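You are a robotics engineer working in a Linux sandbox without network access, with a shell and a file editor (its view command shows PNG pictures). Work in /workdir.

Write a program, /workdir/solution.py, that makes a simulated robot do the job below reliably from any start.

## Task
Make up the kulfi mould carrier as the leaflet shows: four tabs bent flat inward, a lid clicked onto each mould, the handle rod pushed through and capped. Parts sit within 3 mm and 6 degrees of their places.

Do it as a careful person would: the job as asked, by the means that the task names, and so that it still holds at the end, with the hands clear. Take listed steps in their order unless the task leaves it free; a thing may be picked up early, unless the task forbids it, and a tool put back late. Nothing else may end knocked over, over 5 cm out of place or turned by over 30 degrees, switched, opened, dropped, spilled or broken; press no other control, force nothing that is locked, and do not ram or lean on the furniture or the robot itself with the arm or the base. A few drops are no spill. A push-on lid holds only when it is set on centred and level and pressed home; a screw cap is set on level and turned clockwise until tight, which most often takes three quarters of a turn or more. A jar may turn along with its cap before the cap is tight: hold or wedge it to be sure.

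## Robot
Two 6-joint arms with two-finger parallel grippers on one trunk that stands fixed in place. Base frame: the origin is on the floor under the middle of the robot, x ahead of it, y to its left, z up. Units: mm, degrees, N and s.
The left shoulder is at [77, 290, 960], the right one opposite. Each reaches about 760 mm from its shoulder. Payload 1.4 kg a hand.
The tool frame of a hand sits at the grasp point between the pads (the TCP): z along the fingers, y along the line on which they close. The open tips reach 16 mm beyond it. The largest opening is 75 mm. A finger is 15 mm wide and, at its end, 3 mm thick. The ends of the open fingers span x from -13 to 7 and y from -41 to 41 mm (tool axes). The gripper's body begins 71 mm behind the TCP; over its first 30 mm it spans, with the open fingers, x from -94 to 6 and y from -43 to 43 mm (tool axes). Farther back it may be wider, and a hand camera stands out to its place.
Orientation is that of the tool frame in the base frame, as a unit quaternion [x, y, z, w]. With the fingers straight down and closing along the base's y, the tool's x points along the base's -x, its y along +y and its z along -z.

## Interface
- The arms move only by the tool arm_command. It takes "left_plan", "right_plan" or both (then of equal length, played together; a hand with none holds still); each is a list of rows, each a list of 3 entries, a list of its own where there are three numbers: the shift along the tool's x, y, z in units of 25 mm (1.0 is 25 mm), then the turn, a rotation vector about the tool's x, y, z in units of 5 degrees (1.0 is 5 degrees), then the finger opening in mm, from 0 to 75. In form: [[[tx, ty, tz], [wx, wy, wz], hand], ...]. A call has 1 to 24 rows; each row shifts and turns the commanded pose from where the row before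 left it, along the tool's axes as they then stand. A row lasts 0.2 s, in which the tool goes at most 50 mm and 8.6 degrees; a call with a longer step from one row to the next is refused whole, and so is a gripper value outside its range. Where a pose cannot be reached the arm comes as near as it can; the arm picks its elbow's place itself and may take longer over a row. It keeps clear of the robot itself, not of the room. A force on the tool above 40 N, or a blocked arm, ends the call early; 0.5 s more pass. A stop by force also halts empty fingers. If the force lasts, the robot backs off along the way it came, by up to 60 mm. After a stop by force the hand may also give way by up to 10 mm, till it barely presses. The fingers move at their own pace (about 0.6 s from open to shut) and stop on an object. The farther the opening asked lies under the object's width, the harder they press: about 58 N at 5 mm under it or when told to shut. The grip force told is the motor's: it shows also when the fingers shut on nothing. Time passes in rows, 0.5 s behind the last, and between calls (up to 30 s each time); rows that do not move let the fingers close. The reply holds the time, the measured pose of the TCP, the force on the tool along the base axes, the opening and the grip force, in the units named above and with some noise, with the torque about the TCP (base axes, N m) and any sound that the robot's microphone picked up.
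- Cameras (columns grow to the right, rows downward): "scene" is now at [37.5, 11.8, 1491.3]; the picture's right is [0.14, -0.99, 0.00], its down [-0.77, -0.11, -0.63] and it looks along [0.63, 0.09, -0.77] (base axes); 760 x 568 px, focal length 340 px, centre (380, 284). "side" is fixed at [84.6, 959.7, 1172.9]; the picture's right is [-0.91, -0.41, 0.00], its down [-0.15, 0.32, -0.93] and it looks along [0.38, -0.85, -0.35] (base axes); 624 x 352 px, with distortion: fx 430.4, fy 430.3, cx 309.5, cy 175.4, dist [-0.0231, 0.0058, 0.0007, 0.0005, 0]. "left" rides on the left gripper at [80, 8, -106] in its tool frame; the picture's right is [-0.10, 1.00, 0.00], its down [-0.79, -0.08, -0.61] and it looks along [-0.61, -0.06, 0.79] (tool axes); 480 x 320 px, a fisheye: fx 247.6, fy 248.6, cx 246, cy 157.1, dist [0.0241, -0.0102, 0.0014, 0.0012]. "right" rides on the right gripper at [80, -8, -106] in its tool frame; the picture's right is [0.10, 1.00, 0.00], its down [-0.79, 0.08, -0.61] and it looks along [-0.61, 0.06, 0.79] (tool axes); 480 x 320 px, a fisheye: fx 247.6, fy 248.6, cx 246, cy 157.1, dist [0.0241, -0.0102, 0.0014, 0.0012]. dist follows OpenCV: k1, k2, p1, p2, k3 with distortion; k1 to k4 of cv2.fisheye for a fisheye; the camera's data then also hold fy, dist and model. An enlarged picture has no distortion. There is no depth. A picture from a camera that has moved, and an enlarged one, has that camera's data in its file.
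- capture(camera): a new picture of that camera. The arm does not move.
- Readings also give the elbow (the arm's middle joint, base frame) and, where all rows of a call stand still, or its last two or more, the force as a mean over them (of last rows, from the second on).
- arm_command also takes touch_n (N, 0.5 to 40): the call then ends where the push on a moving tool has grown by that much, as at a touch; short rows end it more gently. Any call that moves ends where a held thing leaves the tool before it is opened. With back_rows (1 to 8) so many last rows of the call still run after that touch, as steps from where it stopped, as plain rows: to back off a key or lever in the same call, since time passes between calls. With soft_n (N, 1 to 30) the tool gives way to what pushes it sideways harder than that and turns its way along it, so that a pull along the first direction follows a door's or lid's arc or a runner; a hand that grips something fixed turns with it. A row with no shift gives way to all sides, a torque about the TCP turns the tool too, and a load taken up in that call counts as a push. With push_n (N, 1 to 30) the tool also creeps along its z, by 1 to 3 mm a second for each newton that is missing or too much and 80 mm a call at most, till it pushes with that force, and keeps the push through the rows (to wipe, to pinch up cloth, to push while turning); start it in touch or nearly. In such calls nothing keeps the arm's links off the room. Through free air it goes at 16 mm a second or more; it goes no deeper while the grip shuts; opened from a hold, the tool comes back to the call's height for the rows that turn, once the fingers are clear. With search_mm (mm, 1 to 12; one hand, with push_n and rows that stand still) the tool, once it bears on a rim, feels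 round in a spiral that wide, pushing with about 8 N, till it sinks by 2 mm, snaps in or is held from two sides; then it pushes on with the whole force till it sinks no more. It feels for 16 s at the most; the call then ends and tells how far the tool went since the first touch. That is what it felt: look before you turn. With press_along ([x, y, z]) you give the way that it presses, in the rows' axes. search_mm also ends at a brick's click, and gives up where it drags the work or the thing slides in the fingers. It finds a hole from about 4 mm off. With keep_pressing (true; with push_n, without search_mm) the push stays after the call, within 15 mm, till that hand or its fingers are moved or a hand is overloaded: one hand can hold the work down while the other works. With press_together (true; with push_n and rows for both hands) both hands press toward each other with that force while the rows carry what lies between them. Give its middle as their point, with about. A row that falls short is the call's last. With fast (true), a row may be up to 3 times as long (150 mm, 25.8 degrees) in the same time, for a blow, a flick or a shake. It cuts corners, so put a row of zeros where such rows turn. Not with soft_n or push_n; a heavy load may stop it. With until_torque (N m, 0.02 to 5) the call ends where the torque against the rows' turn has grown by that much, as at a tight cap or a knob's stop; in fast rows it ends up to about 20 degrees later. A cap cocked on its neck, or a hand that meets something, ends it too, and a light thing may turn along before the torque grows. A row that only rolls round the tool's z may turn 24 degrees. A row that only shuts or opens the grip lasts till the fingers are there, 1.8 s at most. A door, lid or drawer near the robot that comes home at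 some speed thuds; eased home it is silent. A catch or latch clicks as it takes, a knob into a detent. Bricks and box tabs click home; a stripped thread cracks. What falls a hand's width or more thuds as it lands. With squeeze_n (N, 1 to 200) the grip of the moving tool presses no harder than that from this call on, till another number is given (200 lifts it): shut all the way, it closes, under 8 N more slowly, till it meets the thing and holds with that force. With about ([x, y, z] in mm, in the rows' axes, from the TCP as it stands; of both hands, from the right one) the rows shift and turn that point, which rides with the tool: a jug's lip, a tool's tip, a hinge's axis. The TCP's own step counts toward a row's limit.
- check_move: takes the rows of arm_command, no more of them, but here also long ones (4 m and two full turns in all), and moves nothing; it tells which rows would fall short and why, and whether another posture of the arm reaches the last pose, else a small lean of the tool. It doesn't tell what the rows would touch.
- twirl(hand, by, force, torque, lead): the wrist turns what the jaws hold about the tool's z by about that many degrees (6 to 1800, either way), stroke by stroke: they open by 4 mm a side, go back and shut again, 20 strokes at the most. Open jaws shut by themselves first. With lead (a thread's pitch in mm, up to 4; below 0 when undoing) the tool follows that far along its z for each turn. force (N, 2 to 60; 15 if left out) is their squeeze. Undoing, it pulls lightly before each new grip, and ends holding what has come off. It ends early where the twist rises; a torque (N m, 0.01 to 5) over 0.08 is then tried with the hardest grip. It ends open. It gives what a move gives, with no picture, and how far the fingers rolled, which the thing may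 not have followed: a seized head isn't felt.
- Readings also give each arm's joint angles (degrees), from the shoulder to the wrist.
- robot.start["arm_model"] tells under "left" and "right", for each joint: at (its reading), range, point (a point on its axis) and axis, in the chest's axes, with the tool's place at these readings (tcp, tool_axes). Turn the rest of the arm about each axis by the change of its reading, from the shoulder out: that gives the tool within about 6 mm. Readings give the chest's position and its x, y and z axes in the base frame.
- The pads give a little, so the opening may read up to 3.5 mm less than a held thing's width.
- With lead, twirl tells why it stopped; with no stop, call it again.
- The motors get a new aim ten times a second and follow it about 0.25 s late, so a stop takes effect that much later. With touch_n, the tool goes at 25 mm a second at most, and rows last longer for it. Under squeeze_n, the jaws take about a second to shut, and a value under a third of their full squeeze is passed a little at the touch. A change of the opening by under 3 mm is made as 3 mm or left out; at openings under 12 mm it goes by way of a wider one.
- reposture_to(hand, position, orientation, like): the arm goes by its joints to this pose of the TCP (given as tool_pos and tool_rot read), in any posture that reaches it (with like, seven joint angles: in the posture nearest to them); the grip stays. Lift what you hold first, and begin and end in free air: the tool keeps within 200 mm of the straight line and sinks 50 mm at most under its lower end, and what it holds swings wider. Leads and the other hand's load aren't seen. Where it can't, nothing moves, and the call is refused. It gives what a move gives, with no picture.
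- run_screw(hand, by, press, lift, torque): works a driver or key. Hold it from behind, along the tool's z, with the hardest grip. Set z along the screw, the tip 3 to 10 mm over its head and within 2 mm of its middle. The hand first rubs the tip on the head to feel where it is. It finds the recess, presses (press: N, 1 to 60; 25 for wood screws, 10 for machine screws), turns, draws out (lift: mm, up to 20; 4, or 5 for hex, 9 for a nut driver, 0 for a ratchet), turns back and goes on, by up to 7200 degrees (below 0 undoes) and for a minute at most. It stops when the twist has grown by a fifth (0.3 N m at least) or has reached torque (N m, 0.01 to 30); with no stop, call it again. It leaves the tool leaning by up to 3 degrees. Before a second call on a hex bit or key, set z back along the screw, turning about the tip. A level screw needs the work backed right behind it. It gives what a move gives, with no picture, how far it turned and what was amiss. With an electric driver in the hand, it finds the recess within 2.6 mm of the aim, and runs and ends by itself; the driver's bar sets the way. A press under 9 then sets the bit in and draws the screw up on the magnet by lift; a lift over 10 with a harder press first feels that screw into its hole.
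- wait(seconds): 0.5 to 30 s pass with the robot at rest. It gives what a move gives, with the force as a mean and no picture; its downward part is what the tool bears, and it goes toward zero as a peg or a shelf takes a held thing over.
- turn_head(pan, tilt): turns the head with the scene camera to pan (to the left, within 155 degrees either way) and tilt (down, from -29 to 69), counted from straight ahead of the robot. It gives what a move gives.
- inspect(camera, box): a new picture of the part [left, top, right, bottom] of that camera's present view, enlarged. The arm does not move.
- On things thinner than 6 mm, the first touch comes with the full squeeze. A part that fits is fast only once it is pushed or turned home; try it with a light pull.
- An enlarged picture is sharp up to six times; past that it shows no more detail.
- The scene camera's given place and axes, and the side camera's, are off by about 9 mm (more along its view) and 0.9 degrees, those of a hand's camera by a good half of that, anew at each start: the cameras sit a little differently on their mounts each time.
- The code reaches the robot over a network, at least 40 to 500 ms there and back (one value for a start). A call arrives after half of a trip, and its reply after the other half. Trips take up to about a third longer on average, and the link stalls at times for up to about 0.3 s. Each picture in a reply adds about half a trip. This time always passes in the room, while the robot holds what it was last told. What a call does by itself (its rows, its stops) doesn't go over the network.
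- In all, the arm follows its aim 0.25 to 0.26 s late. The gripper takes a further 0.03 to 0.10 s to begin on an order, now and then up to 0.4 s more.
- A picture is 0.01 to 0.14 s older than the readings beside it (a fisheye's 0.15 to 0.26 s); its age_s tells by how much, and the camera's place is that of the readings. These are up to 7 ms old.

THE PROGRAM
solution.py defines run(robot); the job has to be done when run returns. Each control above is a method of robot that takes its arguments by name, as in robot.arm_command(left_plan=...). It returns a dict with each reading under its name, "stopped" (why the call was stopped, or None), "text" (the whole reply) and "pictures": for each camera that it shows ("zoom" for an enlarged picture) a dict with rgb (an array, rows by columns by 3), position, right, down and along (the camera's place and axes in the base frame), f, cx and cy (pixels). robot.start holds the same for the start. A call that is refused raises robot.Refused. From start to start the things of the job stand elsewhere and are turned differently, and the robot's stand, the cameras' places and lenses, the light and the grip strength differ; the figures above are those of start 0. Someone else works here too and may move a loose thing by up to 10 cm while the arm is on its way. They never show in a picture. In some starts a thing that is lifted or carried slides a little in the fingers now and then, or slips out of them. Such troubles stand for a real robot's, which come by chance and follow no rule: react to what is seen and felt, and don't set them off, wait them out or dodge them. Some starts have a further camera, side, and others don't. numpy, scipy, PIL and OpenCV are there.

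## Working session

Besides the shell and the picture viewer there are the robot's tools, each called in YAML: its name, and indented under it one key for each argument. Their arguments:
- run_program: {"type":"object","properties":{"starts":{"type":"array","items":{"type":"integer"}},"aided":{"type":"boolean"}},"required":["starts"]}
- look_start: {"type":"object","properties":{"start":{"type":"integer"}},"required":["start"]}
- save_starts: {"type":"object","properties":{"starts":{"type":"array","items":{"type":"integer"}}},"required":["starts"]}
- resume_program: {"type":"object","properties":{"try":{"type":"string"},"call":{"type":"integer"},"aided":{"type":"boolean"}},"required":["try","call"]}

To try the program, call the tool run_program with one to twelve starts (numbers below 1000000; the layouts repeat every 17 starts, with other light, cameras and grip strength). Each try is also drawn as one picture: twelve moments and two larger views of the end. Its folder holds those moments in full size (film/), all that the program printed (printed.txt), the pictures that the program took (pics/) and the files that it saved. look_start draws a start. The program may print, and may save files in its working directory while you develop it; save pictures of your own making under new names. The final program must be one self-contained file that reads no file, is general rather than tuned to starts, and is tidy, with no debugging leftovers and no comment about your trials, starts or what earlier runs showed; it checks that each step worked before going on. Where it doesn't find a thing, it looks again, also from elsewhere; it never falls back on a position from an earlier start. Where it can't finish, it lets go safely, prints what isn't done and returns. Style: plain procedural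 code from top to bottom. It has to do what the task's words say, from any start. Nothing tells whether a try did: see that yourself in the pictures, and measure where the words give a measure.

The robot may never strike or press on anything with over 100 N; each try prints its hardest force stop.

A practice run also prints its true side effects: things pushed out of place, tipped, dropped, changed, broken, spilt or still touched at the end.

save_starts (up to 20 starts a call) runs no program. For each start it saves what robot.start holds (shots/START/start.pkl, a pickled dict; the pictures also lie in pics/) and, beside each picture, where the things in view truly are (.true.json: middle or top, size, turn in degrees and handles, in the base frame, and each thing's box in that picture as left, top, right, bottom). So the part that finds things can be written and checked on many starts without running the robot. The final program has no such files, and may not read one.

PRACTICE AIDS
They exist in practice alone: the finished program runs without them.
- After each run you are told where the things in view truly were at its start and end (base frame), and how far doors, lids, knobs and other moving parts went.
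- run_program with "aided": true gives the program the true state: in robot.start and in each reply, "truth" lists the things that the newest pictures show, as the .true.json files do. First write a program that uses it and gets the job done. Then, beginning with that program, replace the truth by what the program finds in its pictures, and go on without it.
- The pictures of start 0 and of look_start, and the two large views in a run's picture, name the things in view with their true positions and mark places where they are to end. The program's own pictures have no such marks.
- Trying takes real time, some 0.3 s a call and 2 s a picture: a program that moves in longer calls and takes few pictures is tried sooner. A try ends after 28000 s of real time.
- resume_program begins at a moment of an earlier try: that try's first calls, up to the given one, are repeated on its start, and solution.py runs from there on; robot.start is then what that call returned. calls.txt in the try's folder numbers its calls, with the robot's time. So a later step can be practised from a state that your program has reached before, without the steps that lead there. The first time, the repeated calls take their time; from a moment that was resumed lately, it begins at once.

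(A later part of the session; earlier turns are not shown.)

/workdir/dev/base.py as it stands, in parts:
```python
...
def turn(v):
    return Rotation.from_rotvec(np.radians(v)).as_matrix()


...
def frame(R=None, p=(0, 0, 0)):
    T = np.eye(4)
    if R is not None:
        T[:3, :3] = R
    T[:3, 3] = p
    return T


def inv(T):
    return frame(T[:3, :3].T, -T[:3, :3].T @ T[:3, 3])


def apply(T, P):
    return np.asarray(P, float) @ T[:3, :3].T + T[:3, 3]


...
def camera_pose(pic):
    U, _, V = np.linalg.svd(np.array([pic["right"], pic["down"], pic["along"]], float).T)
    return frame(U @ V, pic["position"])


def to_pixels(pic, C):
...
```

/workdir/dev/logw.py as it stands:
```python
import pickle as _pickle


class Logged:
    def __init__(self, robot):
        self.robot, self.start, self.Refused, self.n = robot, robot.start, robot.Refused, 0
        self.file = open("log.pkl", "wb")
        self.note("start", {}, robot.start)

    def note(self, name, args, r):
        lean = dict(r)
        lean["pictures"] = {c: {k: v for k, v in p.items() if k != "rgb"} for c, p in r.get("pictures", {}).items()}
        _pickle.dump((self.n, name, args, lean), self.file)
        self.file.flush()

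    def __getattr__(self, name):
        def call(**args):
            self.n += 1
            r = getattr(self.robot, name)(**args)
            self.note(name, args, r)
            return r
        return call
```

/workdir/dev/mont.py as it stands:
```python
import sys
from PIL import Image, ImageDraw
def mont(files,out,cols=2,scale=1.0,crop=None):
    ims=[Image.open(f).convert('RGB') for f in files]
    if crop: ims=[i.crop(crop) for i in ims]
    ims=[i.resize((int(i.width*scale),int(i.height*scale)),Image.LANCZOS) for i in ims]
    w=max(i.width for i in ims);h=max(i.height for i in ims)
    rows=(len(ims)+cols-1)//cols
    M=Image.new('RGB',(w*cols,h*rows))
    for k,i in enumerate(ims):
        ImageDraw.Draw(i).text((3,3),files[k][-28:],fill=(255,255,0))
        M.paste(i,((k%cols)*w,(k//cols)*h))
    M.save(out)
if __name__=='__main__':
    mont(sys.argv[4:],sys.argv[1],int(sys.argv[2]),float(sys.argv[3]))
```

run_program:
  starts: [0,17,8]
  aided: true

```text
start 0: the program ran to its end; ended at 134 s after 115 calls; force stops 0; side effects: none; picture: runs/003_start0/film.png
truly, at the start (base frame, mm): carrier pan middle [515.0, 152.0, 786.0], turned -85.0 degrees; hole plate middle [533.0, 449.0, 824.0], turned -80.0 degrees; kulfi mould middle [665.0, -43.0, 803.0], turned -152.0 degrees; kulfi mould middle [682.0, -267.0, 803.0], turned 155.0 degrees; kulfi mould middle [685.0, -152.0, 803.0], turned 31.0 degrees; kulfi mould middle [479.0, -215.0, 803.0], turned 88.0 degrees; kulfi mould middle [565.0, -282.0, 803.0], turned 5.0 degrees; kulfi mould middle [438.0, -303.0, 803.0], turned 137.0 degrees; handle rod middle [407.0, 461.0, 780.0], turned -173.0 degrees; mould lid middle [392.0, 136.0, 766.0], turned -150.0 degrees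; mould lid middle [381.0, 23.0, 766.0], turned 64.0 degrees; mould lid middle [417.0, -220.0, 766.0], turned -94.0 degrees; mould lid middle [467.0, -2.0, 766.0], turned -176.0 degrees; mould lid middle [482.0, -116.0, 766.0], turned -93.0 degrees; mould lid middle [408.0, -129.0, 766.0], turned -166.0 degrees; rod cap middle [611.0, 218.0, 768.0], turned 0.0 degrees
truly, at the end (base frame, mm): carrier pan middle [515.0, 152.0, 786.0], turned -85.0 degrees; hole plate middle [533.0, 449.0, 824.0], turned -80.0 degrees; kulfi mould middle [665.0, -43.0, 803.0], turned -152.0 degrees; kulfi mould middle [682.0, -267.0, 803.0], turned 155.0 degrees; kulfi mould middle [685.0, -152.0, 803.0], turned 31.0 degrees; kulfi mould middle [479.0, -215.0, 803.0], turned 88.0 degrees; kulfi mould middle [565.0, -282.0, 803.0], turned 5.0 degrees; kulfi mould middle [438.0, -303.0, 803.0], turned 137.0 degrees; handle rod middle [407.0, 461.0, 780.0], turned -173.0 degrees; mould lid middle [392.0, 136.0, 766.0], turned -150.0 degrees; mould lid middle [381.0, 23.0, 766.0], turned 64.0 degrees; mould lid middle [417.0, -220.0, 766.0], turned -94.0 degrees; mould lid middle [467.0, -2.0, 766.0], turned -176.0 degrees; mould lid middle [482.0, -116.0, 766.0], turned -93.0 degrees; mould lid middle [408.0, -129.0, 766.0], turned -166.0 degrees; rod cap middle [611.0, 218.0, 768.0], turned 0.0 degrees
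r [ 1.3  0.4 -1.1] [-0.11  0.    0.23] [1.6, -1.1, -0.3] None []
62 left err [ 0.6  1.  -1.9] [-0.    0.23  0.23] [1.1, -0.1, -0.7] None []
64 left err [ 0.6  0.  -1.9] [-0.    0.23  0.23] [3.1, -0.6, 1.0] None []
65 left err [ 0.7 -0.5 -1.9] [-0.    0.34  0.23] [1.7, -0.9, 1.0] None []
66 left err [-0.4 -0.8 -2. ] [-0.    0.34  0.34] [2.8, -0.8, -0.2] None []
67 left err [-0.3 -0.4 -2.1] [-0.    0.34  0.34] [1.4, -1.4, -0.9] None []
68 left err [-0.5 -1.  -2.3] [-0.    0.34  0.34] [2.7, -1.9, -0.3] None []
70 left err [-0.6 -0.2 -2.4] [-0.    0.34  0.34] [1.9, -1.7, 0.0] None []
71 left err [-0.2  0.2 -2.6] [-0.11  0.23  0.34] [2.4, -0.4, 1.6] None []
72 left err [ 0.6  0.6 -1.2] [-0.11  0.    0.23] [-4.4, 1.8, -1.6] None []
73 left err [ 0.3  0.4 -1.1] [-0.11  0.    0.23] [-0.7, 0.5, -1.5] None []
74 left err [1.1 0.  0.2] [-0.23 -0.23  0.23] [-8.6, 3.9, -2.1] None []
76 left err [ 1.5  0.1 -0.5] [-0.23 -0.34  0.23] [1.4, -0.3, 0.0] None []
77 left err [ 1.2  0.2 -1.3] [-0.23 -0.23  0.23] [0.6, 0.0, 0.3] None []
78 left err [ 0.1  0.6 -1.7] [-0.11  0.    0.23] [-2.1, 1.2, -0.8] None []
79 left err [ 0.9  0.8 -0.3] [-0.11 -0.11  0.23] [-1.0, 0.1, -1.1] None []
80 left err [ 0.3  0.8 -1.1] [-0.11  0.11  0.34] [-8.7, 2.5, -1.3] None []
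82 left err [-0.1  0.6 -0.7] [-0.11  0.11  0.34] [2.8, -0.3, 0.8] None []
83 left err [-0.3  0.2 -0.8] [-0.11  0.11  0.23] [1.6, 0.3, 0.1] None []
84 left err [-0.2  0.1  0. ] [-0.11  0.11  0.23] [-10.4, 3.6, -1.1] None []
85 left err [0.6 0.5 1.2] [-0.11 -0.11  0.34] [-0.4, 0.2, 0.7] None []
86 left err [0.4 0.3 0.6] [-0.11 -0.11  0.23] [2.2, -1.1, 0.9] None []
88 left err [0.3 0.4 0.5] [-0.11 -0.11  0.23] [1.3, 0.2, 1.2] None []
92 left err [0.5 0.4 0.4] [-0.23 -0.11  0.34] [1.1, 0.0, 0.8] None []
96 left err [0.4 0.6 0.4] [-0.23 -0.11  0.34] [0.6, -0.6, -0.7] None []
100 left err [0.4 0.6 0.4] [-0.23 -0.11  0.34] [-0.7, -0.6, 0.5] None []
104 left err [-0.1  0.6  0.6] [0.17 0.16 0.26] [-1.0, -4.0, -1.9] None []
105 right err [-0.1 -0.7 -0.6] [ 0.32 -0.1   0.26] [-5.7, -0.8, -2.0] None []
106 right err [-1.2 -1.5  0.1] [ 0.   -0.23  0.  ] [-9.4, -2.1, -2.8] None []
108 right err [-0.7  0.7  1.4] [ 0.31 -0.27 -0.2 ] [9.0, 6.0, 1.4] None []
110 right err [-1.2  2.4 -0.2] [-0.11  0.31  0.13] [-6.5, -4.2, -2.0] None []
112 right err [ -0.8 -10.1   1.4] [-0.02  0.42 -0.6 ] [0.4, 0.5, 0.6] None ['right hand out of reach, approached as far as the arm can']
114 right err [-2.8 -8.3  0.3] [-0.62  0.55 -0.2 ] [2.7, 2.3, 1.3] None []

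start 17: the program ran to its end; ended at 122 s after 115 calls; force stops 0; side effects: none; picture: runs/003_start17/film.png
truly, at the start (base frame, mm): carrier pan middle [515.0, 152.0, 786.0], turned -85.0 degrees; hole plate middle [533.0, 449.0, 824.0], turned -80.0 degrees; kulfi mould middle [665.0, -43.0, 803.0], turned -152.0 degrees; kulfi mould middle [682.0, -267.0, 803.0], turned 155.0 degrees; kulfi mould middle [685.0, -152.0, 803.0], turned 31.0 degrees; kulfi mould middle [479.0, -215.0, 803.0], turned 88.0 degrees; kulfi mould middle [565.0, -282.0, 803.0], turned 5.0 degrees; kulfi mould middle [438.0, -303.0, 803.0], turned 137.0 degrees; handle rod middle [407.0, 461.0, 780.0], turned -173.0 degrees; mould lid middle [392.0, 136.0, 766.0], turned -150.0 degrees; mould lid middle [381.0, 23.0, 766.0], turned 64.0 degrees; mould lid middle [417.0, -220.0, 766.0], turned -94.0 degrees; mould lid middle [467.0, -2.0, 766.0], turned -176.0 degrees; mould lid middle [482.0, -116.0, 766.0], turned -93.0 degrees; mould lid middle [408.0, -129.0, 766.0], turned -166.0 degrees; rod cap middle [611.0, 218.0, 768.0], turned 0.0 degrees
truly, at the end (base frame, mm): carrier pan middle [515.0, 152.0, 786.0], turned -85.0 degrees; hole plate middle [533.0, 449.0, 824.0], turned -80.0 degrees; kulfi mould middle [665.0, -43.0, 803.0], turned -152.0 degrees; kulfi mould middle [682.0, -267.0, 803.0], turned 155.0 degrees; kulfi mould middle [685.0, -152.0, 803.0], turned 31.0 degrees; kulfi mould middle [479.0, -215.0, 803.0], turned 88.0 degrees; kulfi mould middle [565.0, -282.0, 803.0], turned 5.0 degrees; kulfi mould middle [438.0, -303.0, 803.0], turned 137.0 degrees; handle rod middle [407.0, 461.0, 780.0], turned -173.0 degrees; mould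 lid middle [392.0, 136.0, 766.0], turned -150.0 degrees; mould lid middle [381.0, 23.0, 766.0], turned 64.0 degrees; mould lid middle [417.0, -220.0, 766.0], turned -94.0 degrees; mould lid middle [467.0, -2.0, 766.0], turned -176.0 degrees; mould lid middle [482.0, -116.0, 766.0], turned -93.0 degrees; mould lid middle [408.0, -129.0, 766.0], turned -166.0 degrees; rod cap middle [611.0, 218.0, 768.0], turned 0.0 degrees
0.   0.  -1.8] [-0.11  0.57  0.11] [5.8, -1.4, 0.4] None []
62 left err [ 0.1 -0.1 -1.8] [-0.11  0.57 -0.  ] [9.9, -2.7, 0.2] None []
64 left err [-0.2 -0.2 -2.2] [-0.    0.57  0.11] [2.7, -1.1, 0.4] None []
65 left err [ 0.2 -0.3 -2.2] [-0.    0.69  0.23] [1.5, -0.8, -1.0] None []
66 left err [ 0.5 -0.7 -2.4] [-0.    0.57  0.23] [2.2, -0.9, 1.1] None []
67 left err [ 0.6 -0.8 -2.6] [-0.    0.57  0.34] [1.2, -0.2, -0.6] None []
68 left err [ 0.  -1.  -2.8] [-0.11  0.57  0.34] [3.2, -1.0, 0.9] None []
70 left err [-0.1  0.  -2.9] [-0.    0.57  0.34] [2.3, -1.7, 0.6] None []
71 left err [-0.3  0.5 -2.6] [-0.    0.57  0.23] [-0.4, 0.0, -1.5] None []
72 left err [-0.5  0.8 -2.5] [-0.    0.57  0.23] [-0.4, 0.2, -0.5] None []
73 left err [ 1.1  0.8 -0.5] [-0.23  0.23  0.11] [0.1, 0.9, -0.2] None []
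74 left err [ 0.8  0.7 -0.7] [-0.23  0.23  0.11] [-1.8, 0.5, 1.1] None []
76 left err [ 0.7  0.6 -1.2] [-0.23  0.34  0.11] [-1.3, 1.2, -0.4] None []
77 left err [ 0.4  0.6 -0.8] [-0.11  0.34  0.11] [-1.0, 0.2, -0.7] None []
78 left err [ 0.4  0.8 -1.1] [-0.11  0.34  0.11] [-1.7, 1.1, -1.1] None []
79 left err [ 0.3  1.2 -2.1] [-0.11  0.46  0.11] [0.1, -0.3, -0.9] None []
80 left err [-0.1  0.7 -2.3] [-0.11  0.46  0.11] [-1.3, 0.5, 0.1] None []
82 left err [ 0.2  0.9 -1.5] [-0.11  0.46  0.23] [-1.7, 0.6, -1.6] None []
83 left err [ 0.3  0.5 -0.5] [-0.11  0.46  0.11] [-1.7, 0.7, -0.7] None []
84 left err [0.3 0.5 0.6] [-0.11  0.46  0.11] [-0.6, 0.7, -0.5] None []
85 left err [0.9 0.7 1.3] [-0.23  0.23  0.23] [0.0, 0.1, 1.0] None []
86 left err [0.8 0.7 1.3] [-0.23  0.23  0.23] [1.4, -1.0, 0.4] None []
88 left err [0.8 0.8 1.3] [-0.23  0.23  0.23] [1.2, -0.2, 0.9] None []
92 left err [0.7 1.  1.1] [-0.23  0.34  0.23] [0.2, -0.1, 0.2] None []
96 left err [ 0.1  0.5 -0.4] [-0.23  0.23  0.23] [-0.8, 0.6, 0.4] None []
100 left err [-0.2  0.9 -0.3] [-0.23  0.34  0.23] [-2.1, 0.0, -1.4] None []
104 left err [-1.5 -0.7  1.2] [0.08 0.12 0.1 ] [-0.1, -2.9, -1.5] None []
105 right err [0.1 1.1 0.6] [0.32 0.02 0.26] [6.3, -0.9, 1.9] None []
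106 right err [-1.4  0.7  0.4] [-0.23 -0.34 -0.11] [-3.6, -1.3, -0.8] None []
108 right err [-1.  -1.4  0.6] [ 0.17 -0.19 -0.34] [-9.6, -5.4, -2.3] None []
110 right err [-0.2  0.4 -2.4] [-0.06  0.47 -0.21] [9.5, 6.7, 2.4] None []
112 right err [ -0.4 -13.8  -0.3] [-0.25  0.88 -0.75] [-1.5, -1.4, -0.4] None ['right hand out of reach, approached as far as the arm can']
114 right err [ -3.8 -14.5   0.2] [-0.85  0.96 -0.82] [7.0, 4.4, 1.8] None []

start 8: the program ran to its end; ended at 121 s after 115 calls; force stops 0; side effects: none; picture: runs/003_start8/film.png
truly, at the start (base frame, mm): carrier pan middle [533.0, 205.0, 786.0], turned 92.0 degrees; hole plate middle [537.0, 450.0, 824.0], turned -91.0 degrees; kulfi mould middle [502.0, -20.0, 803.0], turned -125.0 degrees; kulfi mould middle [689.0, 54.0, 803.0], turned -103.0 degrees; kulfi mould middle [678.0, -17.0, 803.0], turned 150.0 degrees; kulfi mould middle [488.0, -94.0, 803.0], turned 71.0 degrees; kulfi mould middle [690.0, -128.0, 803.0], turned 89.0 degrees; kulfi mould middle [505.0, -180.0, 803.0], turned -143.0 degrees; handle rod middle [409.0, 522.0, 780.0], turned 178.0 degrees; mould lid middle [403.0, -224.0, 766.0], turned 5.0 degrees; mould lid middle [392.0, 88.0, 766.0], turned -158.0 degrees; mould lid middle [414.0, -29.0, 766.0], turned -95.0 degrees; mould lid middle [471.0, 55.0, 766.0], turned -90.0 degrees; mould lid middle [398.0, 339.0, 766.0], turned 118.0 degrees; mould lid middle [608.0, -184.0, 766.0], turned -76.0 degrees; rod cap middle [413.0, 215.0, 768.0], turned -26.0 degrees
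truly, at the end (base frame, mm): carrier pan middle [533.0, 205.0, 786.0], turned 92.0 degrees; hole plate middle [537.0, 450.0, 824.0], turned -91.0 degrees; kulfi mould middle [502.0, -20.0, 803.0], turned -125.0 degrees; kulfi mould middle [689.0, 54.0, 803.0], turned -103.0 degrees; kulfi mould middle [678.0, -17.0, 803.0], turned 150.0 degrees; kulfi mould middle [488.0, -94.0, 803.0], turned 71.0 degrees; kulfi mould middle [690.0, -128.0, 803.0], turned 89.0 degrees; kulfi mould middle [505.0, -180.0, 803.0], turned -143.0 degrees; handle rod middle [409.0, 522.0, 780.0], turned 178.0 degrees; mould lid middle [403.0, -224.0, 766.0], turned 5.0 degrees; mould lid middle [392.0, 88.0, 766.0], turned -158.0 degrees; mould lid middle [414.0, -29.0, 766.0], turned -95.0 degrees; mould lid middle [471.0, 55.0, 766.0], turned -90.0 degrees; mould lid middle [398.0, 339.0, 766.0], turned 118.0 degrees; mould lid middle [608.0, -184.0, 766.0], turned -76.0 degrees; rod cap middle [413.0, 215.0, 768.0], turned -26.0 degrees
2.7] [-0.34  0.46 -0.  ] [2.3, -0.1, 0.8] None []
62 left err [ 0.2 -0.6 -2.8] [-0.34  0.46 -0.  ] [2.9, -0.7, 0.3] None []
64 left err [-0.5 -1.  -1.8] [-0.34  0.46  0.11] [3.5, -0.4, 0.5] None []
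65 left err [-0.4 -1.6 -2. ] [-0.34  0.46  0.11] [2.9, -1.5, 0.7] None []
66 left err [-0.4 -2.2 -2. ] [-0.23  0.34  0.11] [2.3, -1.0, 0.8] None []
67 left err [-0.1 -2.2 -2.8] [-0.23  0.34  0.11] [3.2, -1.7, 2.0] None []
68 left err [-0.4 -2.  -2.8] [-0.23  0.34  0.11] [2.6, -0.6, 0.5] None []
70 left err [-0.6 -1.2 -2.8] [-0.23  0.34  0.11] [-0.3, 0.3, -0.6] None []
71 left err [-0.8 -0.5 -2.8] [-0.23  0.34 -0.  ] [-2.4, 1.6, -0.4] None []
72 left err [-0.9 -0.1 -2.7] [-0.23  0.34 -0.  ] [0.3, -0.5, -0.6] None []
73 left err [ 0.1 -0.1 -1.6] [-0.34  0.11 -0.  ] [-1.4, 0.7, -0.9] None []
74 left err [ 0.4  0.4 -0.2] [-0.46 -0.11 -0.  ] [-2.9, 1.0, -0.5] None []
76 left err [0.2 0.2 0. ] [-0.46 -0.11 -0.  ] [-1.4, 0.4, -0.4] None []
77 left err [ 0.1 -0.1 -0.6] [-0.46  0.   -0.  ] [-1.8, 0.6, -0.6] None []
78 left err [-0.1 -0.2 -0.5] [-0.46  0.   -0.  ] [-1.6, 0.3, -0.9] None []
79 left err [ 0.5 -0.2  0.5] [-0.46 -0.11 -0.  ] [4.4, -1.2, 0.0] None []
80 left err [ 0.7 -0.1 -0.8] [-0.46 -0.11 -0.  ] [-0.9, 0.3, -0.5] None []
82 left err [ 0.7 -0.1  0.3] [-0.46 -0.11 -0.  ] [-1.7, 0.2, 0.4] None []
83 left err [ 0.5 -0.6  0.1] [-0.46 -0.11 -0.  ] [1.5, -0.7, 2.3] None []
84 left err [ 0.4 -0.4  1.2] [-0.46 -0.11 -0.  ] [0.9, -0.3, -0.5] None []
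85 left err [ 0.5 -0.7  1.6] [-0.46 -0.11 -0.  ] [0.5, -1.0, 0.9] None []
86 left err [-0.3 -0.7  0.7] [-0.46  0.   -0.  ] [4.8, -0.5, 0.9] None []
88 left err [-0.1 -0.5  0.6] [-0.46  0.   -0.  ] [-0.7, -0.7, 0.1] None []
92 left err [ 0.3 -0.3  1. ] [-0.34  0.23 -0.  ] [-2.1, 1.4, -0.5] None []
96 left err [ 0.1  0.4 -1. ] [0.11 0.11 0.11] [0.6, -0.2, 0.2] None []
100 left err [0.  0.2 0.3] [0.11 0.11 0.  ] [-1.2, 1.4, -0.1] None []
104 left err [0.1 0.  0.3] [0.37 0.3  0.02] [-2.1, -4.8, -4.0] None []
105 right err [-1.3  0.   0.3] [0.22 0.13 0.13] [-3.3, 0.0, -1.5] None []
106 right err [ 0.1 -0.6  1.4] [-0.   -0.46  0.23] [-3.0, -0.8, -1.4] None []
108 right err [ 0.8 -0.2  2. ] [ 0.28 -0.16 -0.2 ] [-9.1, -7.6, -2.4] None []
110 right err [-1.7  0.8 -1.9] [-0.01  0.48  0.03] [10.2, 7.0, 2.0] None []
112 right err [ -0.2 -16.3  -8.2] [-1.16  1.52 -1.04] [-3.7, -3.7, -0.9] None ['right hand out of reach, approached as far as the arm can']
114 right err [ -5.6 -12.7   0.7] [-1.13  1.12 -0.82] [-9.5, -7.0, -2.4] None []
```

```bash
cd /workdir; ls runs; ls runs/*_start17; cat runs/*_start17/printed.txt
```

```text
002_start0
003_start0
003_start17
003_start8
calls.txt
film
film.png
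log.pkl
pics
printed.txt
solution.py
1 left err [0.9 0.6 0.2] [-0.15  0.07  0.11] [4.3, 1.3, 2.3] None []
2 left err [-1.2 -0.9 -0.4] [ 0.18  0.2  -0.15] [0.0, 0.6, -0.8] None []
14 left err [-1.7 -1.  -0.1] [-0.27  0.05  0.1 ] [-4.1, 0.2, -2.0] None []
15 left err [ 0.   0.1 -0.1] [0.11 0.   0.23] [-8.3, 1.4, -2.2] None []
17 left err [-0.6  0.1  1.2] [-0.23  0.   -0.11] [-8.2, 4.4, -2.6] None []
19 left err [-0.5  0.8 -2.7] [0.37 0.19 0.19] [-4.1, 1.8, -1.2] None []
21 left err [-0.1  0.2 -2. ] [0.04 0.47 0.25] [-2.9, 0.6, -1.3] None []
23 left err [-1.  -0.2  2.4] [-0.08 -0.08 -0.01] [-10.5, 8.8, -3.9] None []
25 left err [2.  3.2 1.1] [-0.12 -0.32  0.27] [6.8, -5.9, 1.0] None []
27 left err [ 0.6  2.  -2.4] [0.35 0.29 0.51] [-5.4, 4.5, -1.5] None []
29 left err [-0.2 -0.2 -1.1] [ 0.07  0.25 -0.19] [-6.6, 5.4, -2.2] None []
31 left err [-0.1  1.  -0.7] [-0.07  0.15  0.23] [-7.5, 4.7, -0.7] None []
33 left err [1.7 2.5 0.5] [-0.    0.11  0.11] [1.9, -0.4, -0.3] None []
35 left err [0.1 0.7 0.3] [ 0.04 -0.25 -0.11] [-11.2, -5.3, -3.5] None []
37 left err [-0.4  0.5 -2.7] [0.   0.6  0.05] [8.7, 3.4, 2.3] None []
39 left err [ 0.2  1.1 -0.8] [-0.25  0.04  0.36] [11.5, 3.4, 2.3] None []
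41 left err [-0.4  0.1 -1.8] [-0.15  0.21 -0.42] [2.4, 1.3, 0.7] None []
43 left err [-0.3  0.8 -1.2] [-0.03  0.16 -0.21] [-2.7, 0.0, -0.3] None []
45 left err [-0.4  0.8 -1. ] [-0.    0.46  0.34] [-6.8, 0.3, -1.6] None []
47 left err [ 0.2  0.1 -0.6] [-0.23  0.    0.11] [-8.0, 2.6, -2.2] None []
49 left err [ 1.  -0.2  0.1] [-0.34 -0.11 -0.  ] [-3.0, 0.7, 0.3] None []
50 left err [ 1.  -0.2  0.1] [-0.34 -0.11 -0.  ] [-3.2, 1.3, -0.5] None []
51 left err [ 1.  -0.2  0.1] [-0.34 -0.11 -0.  ] [-3.3, 0.2, 0.4] None []
52 left err [ 1.2 -0.4  0. ] [-0.34 -0.11  0.11] [-2.5, 1.2, 0.3] None []
53 left err [0.2 0.4 0.2] [-0.23  0.11  0.11] [-7.4, 2.4, -0.5] None []
54 left err [ 0.6 -0.2  0.5] [-0.23  0.    0.11] [-3.0, 0.9, -0.7] None []
55 left err [ 0.5 -0.2  1.1] [-0.34  0.    0.11] [-2.5, 1.0, 0.3] None []
56 left err [ 0.5 -0.5  1.2] [-0.34  0.    0.23] [-2.0, 0.8, -0.4] None []
58 left err [ 1.3 -0.5  1.1] [-0.34  0.    0.23] [0.7, -0.1, 1.3] None []
59 left err [ 1.6 -0.3  0.8] [-0.23  0.11  0.23] [1.7, -0.2, 0.4] None []
60 left err [ 0.2  0.2 -2.1] [-0.    0.57  0.11] [2.4, -1.9, 0.2] None []
61 left err [ 0.   0.  -1.8] [-0.11  0.57  0.11] [5.8, -1.4, 0.4] None []
62 left err [ 0.1 -0.1 -1.8] [-0.11  0.57 -0.  ] [9.9, -2.7, 0.2] None []
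64 left err [-0.2 -0.2 -2.2] [-0.    0.57  0.11] [2.7, -1.1, 0.4] None []
65 left err [ 0.2 -0.3 -2.2] [-0.    0.69  0.23] [1.5, -0.8, -1.0] None []
66 left err [ 0.5 -0.7 -2.4] [-0.    0.57  0.23] [2.2, -0.9, 1.1] None []
67 left err [ 0.6 -0.8 -2.6] [-0.    0.57  0.34] [1.2, -0.2, -0.6] None []
68 left err [ 0.  -1.  -2.8] [-0.11  0.57  0.34] [3.2, -1.0, 0.9] None []
70 left err [-0.1  0.  -2.9] [-0.    0.57  0.34] [2.3, -1.7, 0.6] None []
71 left err [-0.3  0.5 -2.6] [-0.    0.57  0.23] [-0.4, 0.0, -1.5] None []
72 left err [-0.5  0.8 -2.5] [-0.    0.57  0.23] [-0.4, 0.2, -0.5] None []
73 left err [ 1.1  0.8 -0.5] [-0.23  0.23  0.11] [0.1, 0.9, -0.2] None []
74 left err [ 0.8  0.7 -0.7] [-0.23  0.23  0.11] [-1.8, 0.5, 1.1] None []
76 left err [ 0.7  0.6 -1.2] [-0.23  0.34  0.11] [-1.3, 1.2, -0.4] None []
77 left err [ 0.4  0.6 -0.8] [-0.11  0.34  0.11] [-1.0, 0.2, -0.7] None []
78 left err [ 0.4  0.8 -1.1] [-0.11  0.34  0.11] [-1.7, 1.1, -1.1] None []
79 left err [ 0.3  1.2 -2.1] [-0.11  0.46  0.11] [0.1, -0.3, -0.9] None []
80 left err [-0.1  0.7 -2.3] [-0.11  0.46  0.11] [-1.3, 0.5, 0.1] None []
82 left err [ 0.2  0.9 -1.5] [-0.11  0.46  0.23] [-1.7, 0.6, -1.6] None []
83 left err [ 0.3  0.5 -0.5] [-0.11  0.46  0.11] [-1.7, 0.7, -0.7] None []
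84 left err [0.3 0.5 0.6] [-0.11  0.46  0.11] [-0.6, 0.7, -0.5] None []
85 left err [0.9 0.7 1.3] [-0.23  0.23  0.23] [0.0, 0.1, 1.0] None []
86 left err [0.8 0.7 1.3] [-0.23  0.23  0.23] [1.4, -1.0, 0.4] None []
88 left err [0.8 0.8 1.3] [-0.23  0.23  0.23] [1.2, -0.2, 0.9] None []
92 left err [0.7 1.  1.1] [-0.23  0.34  0.23] [0.2, -0.1, 0.2] None []
96 left err [ 0.1  0.5 -0.4] [-0.23  0.23  0.23] [-0.8, 0.6, 0.4] None []
100 left err [-0.2  0.9 -0.3] [-0.23  0.34  0.23] [-2.1, 0.0, -1.4] None []
104 left err [-1.5 -0.7  1.2] [0.08 0.12 0.1 ] [-0.1, -2.9, -1.5] None []
105 right err [0.1 1.1 0.6] [0.32 0.02 0.26] [6.3, -0.9, 1.9] None []
106 right err [-1.4  0.7  0.4] [-0.23 -0.34 -0.11] [-3.6, -1.3, -0.8] None []
108 right err [-1.  -1.4  0.6] [ 0.17 -0.19 -0.34] [-9.6, -5.4, -2.3] None []
110 right err [-0.2  0.4 -2.4] [-0.06  0.47 -0.21] [9.5, 6.7, 2.4] None []
112 right err [ -0.4 -13.8  -0.3] [-0.25  0.88 -0.75] [-1.5, -1.4, -0.4] None ['right hand out of reach, approached as far as the arm can']
114 right err [ -3.8 -14.5   0.2] [-0.85  0.96 -0.82] [7.0, 4.4, 1.8] None []
```

```bash
cd /workdir; P=runs/003_start17/pics; ls $P | grep png | tr '\n' ' '; python3 dev/mont.py dev/a.png 3 1 $P/016_left.png $P/018_left.png $P/020_left.png $P/022_left.png $P/026_left.png $P/036_left.png $P/038_left.png $P/040_left.png $P/003_scene.png;  python3 dev/mont.py dev/b.png 2 1 $P/091_zoom.png $P/095_zoom.png $P/099_zoom.png $P/103_zoom.png
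```

```text
000_left.png 000_right.png 000_scene.png 000_side.png 004_scene.png 005_zoom.png 006_zoom.png 007_zoom.png 008_zoom.png 009_zoom.png 010_zoom.png 011_zoom.png 012_zoom.png 013_zoom.png 014_zoom.png 018_left.png 020_left.png 022_left.png 025_left.png 027_left.png 030_left.png 032_left.png 035_left.png 037_left.png 040_left.png 042_left.png 044_left.png 047_left.png 049_left.png 052_left.png 055_left.png 057_left.png 067_left.png 074_left.png 081_left.png 088_left.png 095_left.png 101_left.png 105_left.png 106_zoom.png 109_left.png 110_zoom.png 114_left.png 115_zoom.png 118_left.png 119_zoom.png 124_right.png 127_right.png 129_right.png 131_right.png 134_right.png Traceback (most recent call last):
  File "/workdir/dev/mont.py", line 15, in <module>
    mont(sys.argv[4:],sys.argv[1],int(sys.argv[2]),float(sys.argv[3]))
    ~~~~^^^^^^^^^^^^^^^^^^^^^^^^^^^^^^^^^^^^^^^^^^^^^^^^^^^^^^^^^^^^^^
  File "/workdir/dev/mont.py", line 4, in mont
    ims=[Image.open(f).convert('RGB') for f in files]
         ~~~~~~~~~~^^^
    fp = builtins.open(filename, "rb")
FileNotFoundError: [Errno 2] No such file or directory: 'runs/003_start17/pics/016_left.png'
Traceback (most recent call last):
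  File "/workdir/dev/mont.py", line 15, in <module>
    mont(sys.argv[4:],sys.argv[1],int(sys.argv[2]),float(sys.argv[3]))
    ~~~~^^^^^^^^^^^^^^^^^^^^^^^^^^^^^^^^^^^^^^^^^^^^^^^^^^^^^^^^^^^^^^
  File "/workdir/dev/mont.py", line 4, in mont
    ims=[Image.open(f).convert('RGB') for f in files]
         ~~~~~~~~~~^^^
FileNotFoundError: [Errno 2] No such file or directory: 'runs/003_start17/pics/091_zoom.png'
```

View /workdir/dev/a.png

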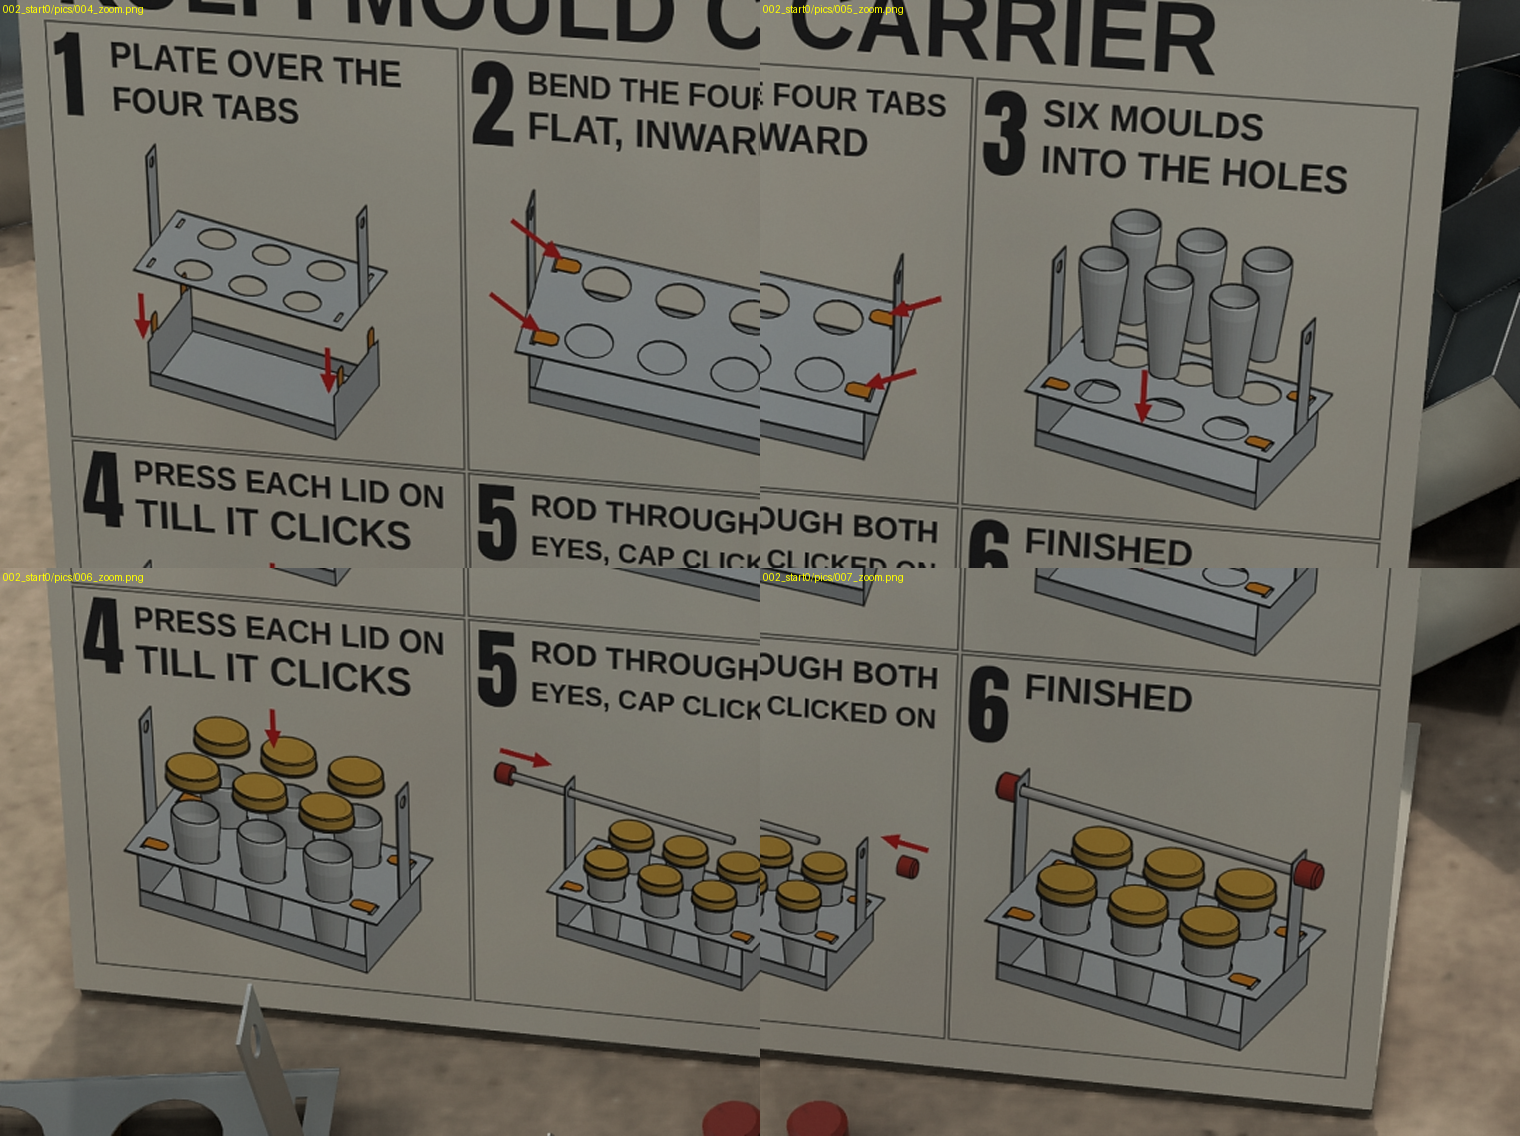

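View /workdir/dev/b.png

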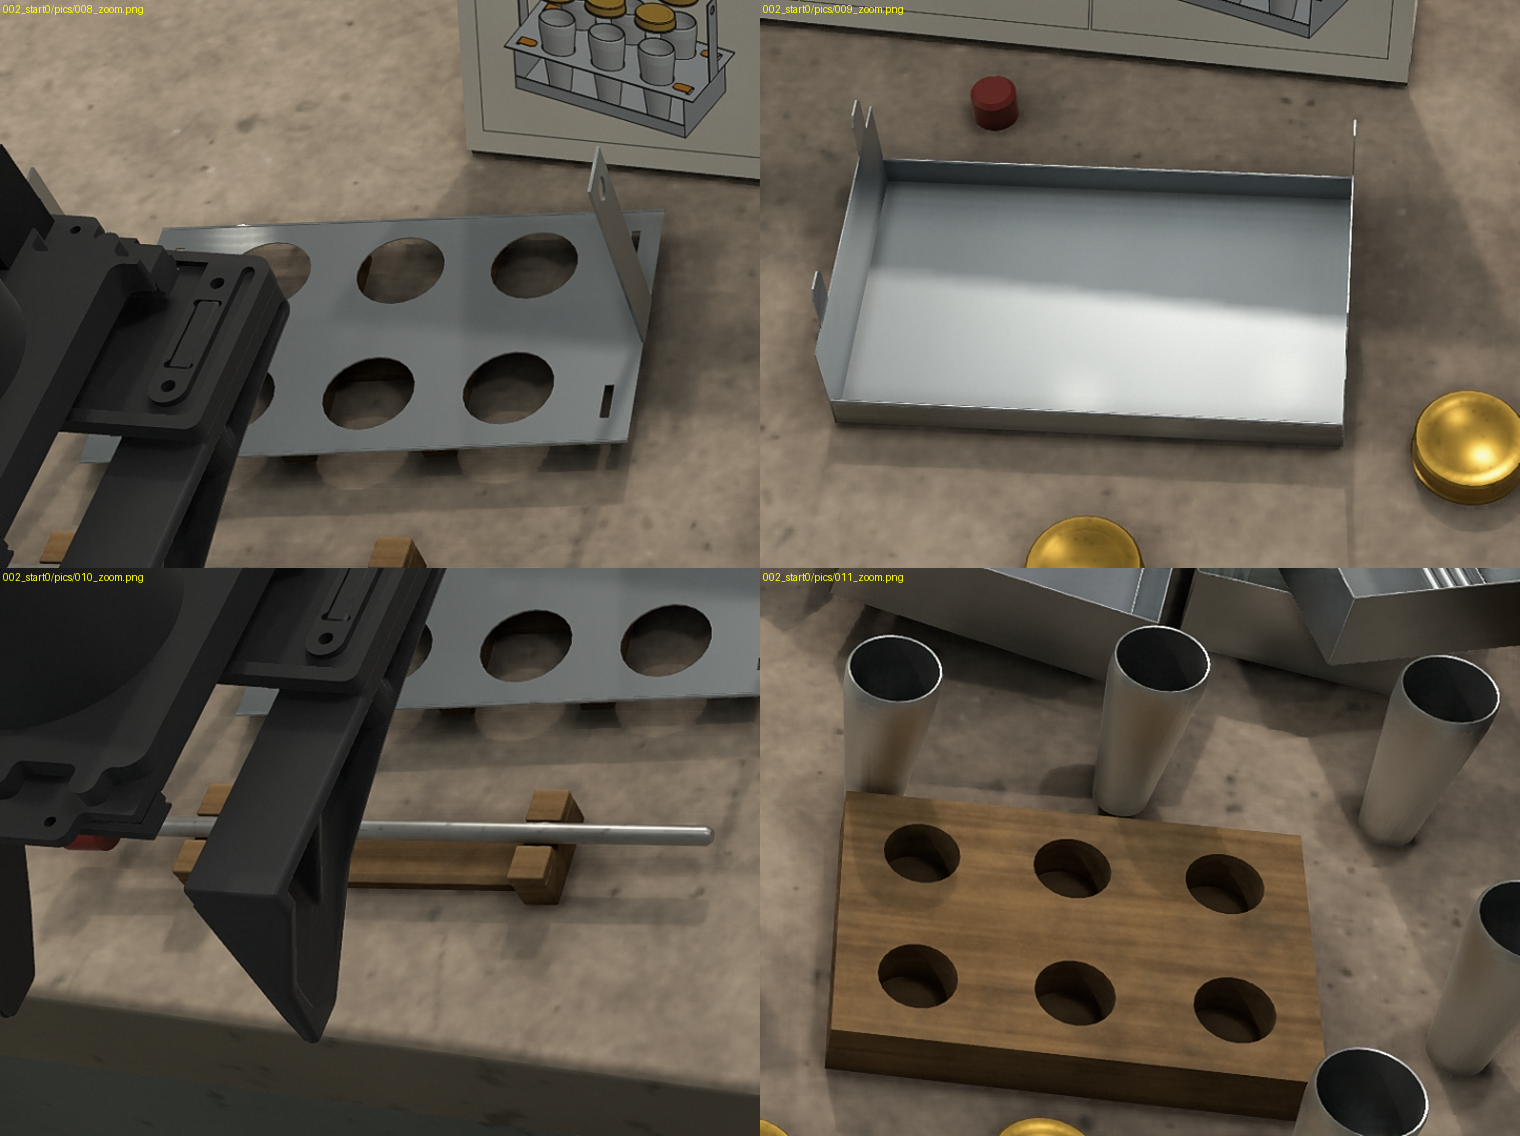

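```bash
cd /workdir; cat > dev/load.py <<'E'
import pickle,glob,os,numpy as np
from PIL import Image
np.set_printoptions(precision=2,suppress=True,linewidth=170)
def load(run,rgb=True):
    if not os.path.isdir(run): run='/workdir/runs/'+run
    L=[]
    with open(run+'/log.pkl','rb') as f:
        while True:
            try: L.append(pickle.load(f))
            except EOFError: break
    files=sorted(glob.glob(run+'/pics/*.png'),key=lambda f:int(os.path.basename(f).split('_')[0]))
    start=[f for f in files if os.path.basename(f).startswith('000_')]
    files=[f for f in files if f not in start]
    k=0
    for n,name,args,r in L:
        for c,p in r.get('pictures',{}).items():
            if name=='start':
                f=run+f'/pics/000_{c}.png'
                if not os.path.exists(f): continue
            else:
                if k>=len(files): continue
                f=files[k];k+=1
            p['file']=f
            if rgb: p['rgb']=np.array(Image.open(f).convert('RGB'))
    return L
def pics(L,cam=None,kind=None):
    out=[]
    for n,name,args,r in L:
        if name in('capture','inspect') and (cam is None or args['camera']==cam) and (kind is None or name==kind):
            p=list(r['pictures'].values())[0]; p['n']=n; p['cam']=args['camera']; out.append(p)
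    return out
def grid(ims,out,cols=3,scale=1.0,labels=None):
    import cv2
    ims=[cv2.resize(np.ascontiguousarray(i),None,fx=scale,fy=scale,interpolation=cv2.INTER_AREA) if scale!=1 else i.copy() for i in ims]
    h=max(i.shape[0] for i in ims);w=max(i.shape[1] for i in ims)
    M=np.zeros((h*((len(ims)+cols-1)//cols),w*cols,3),np.uint8)
    for k,i in enumerate(ims):
        if i.ndim==2: i=np.dstack([i]*3)
        i=np.ascontiguousarray(i)
        if labels: cv2.putText(i,str(labels[k]),(4,14),0,0.45,(255,255,0),1)
        M[k//cols*h:k//cols*h+i.shape[0],k%cols*w:k%cols*w+i.shape[1]]=i
    Image.fromarray(M).save(out)
E
python3 - <<'E'
import sys; sys.path.insert(0,'/workdir/dev')
from load import *
L=load('003_start17')
P=pics(L,'left','capture'); Z=pics(L,'left','inspect')
S=[P[i] for i in (0,1,2,3,5,10)]+[Z[0],Z[1],Z[3]]
grid([p['rgb'] for p in S],'/workdir/dev/a.png',3,labels=[p['n'] for p in S])
print({k:v for k,v in Z[0].items() if k!='rgb'},Z[0]['rgb'].shape)
print({k:v for k,v in P[-4].items() if k!='rgb'})
print([k for k in L[20][3]], L[20][1])
E
```

```text
{'position': array([ 372.3,  169.5, 1008.3]), 'right': array([ 0.09,  1.  , -0.  ]), 'down': array([ 0.79, -0.07,  0.61]), 'along': array([ 0.61, -0.06, -0.79]), 'f': 534.2, 'cx': 255.9, 'cy': 307.1, 'age_s': 0.188, 'file': '/workdir/runs/003_start17/pics/106_zoom.png', 'n': 91, 'cam': 'left'} (480, 480, 3)
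{'position': array([ 372.3,  169.5, 1008.3]), 'right': array([ 0.09,  1.  , -0.  ]), 'down': array([ 0.79, -0.07,  0.61]), 'along': array([ 0.61, -0.06, -0.79]), 'f': 247.6, 'cx': 246.0, 'cy': 157.1, 'fy': 248.6, 'dist': array([ 0.02, -0.01,  0.  ,  0.  ]), 'model': 'fisheye', 'age_s': 0.212, 'file': '/workdir/runs/003_start17/pics/105_left.png', 'n': 90, 'cam': 'left'}
['stopped', 'text', 'taken', 'truth', 'pictures'] capture
```

View /workdir/dev/a.png

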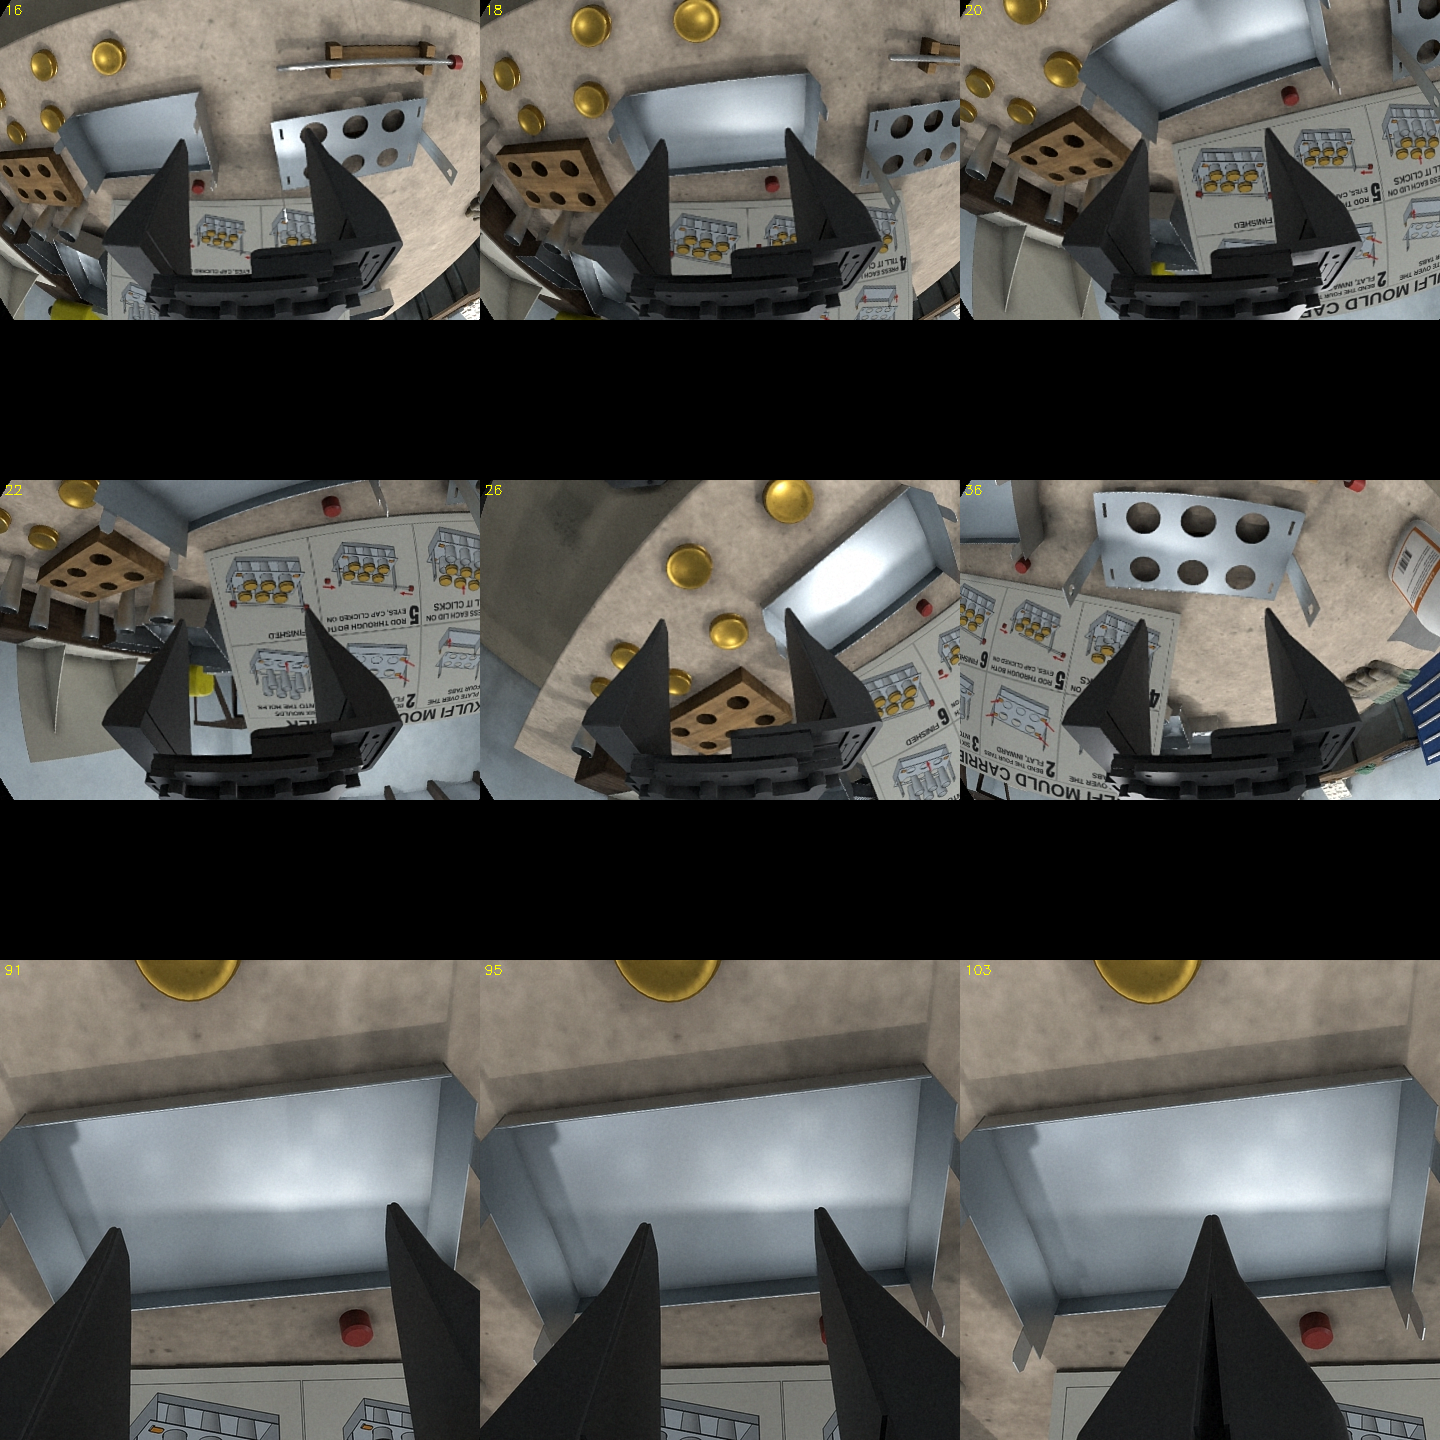

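```bash
cd /workdir
cat > dev/t2.py <<'E'
import sys; sys.path.insert(0,'/workdir/dev')
from load import *
from base import *
L=load('003_start17')
Z=pics(L,'scene','inspect')
def ortho(pics_,T,xr,yr,res):
    xs=np.arange(xr[0],xr[1],res);ys=np.arange(yr[1],yr[0],-res)
    X,Y=np.meshgrid(xs,ys);P=apply(T,np.stack([X,Y,0*X],-1))
    out=np.zeros(X.shape+(3,),np.uint8)
    for p in pics_:
        uv=to_pixels(p,apply(inv(camera_pose(p)),P)).astype(np.float32)
        h,w=p['rgb'].shape[:2]
        ok=(uv[...,0]>0)&(uv[...,0]<w-1)&(uv[...,1]>0)&(uv[...,1]<h-1)
        out[ok]=cv2.remap(p['rgb'],uv[...,0],uv[...,1],cv2.INTER_CUBIC)[ok]
    for x in np.arange(-200,201,20):
        for y in np.arange(-200,201,20):
            cv2.circle(out,(int((x-xr[0])/res),int((yr[1]-y)/res)),1,(255,0,0),-1)
    return out
a=ortho(Z,frame(turn([0,0,-80]),[533,449,777]),(-140,140),(-85,85),0.25)
grid([a],'/workdir/dev/a.png',1)
E
python3 dev/t2.py
```

```text
(no output)
```

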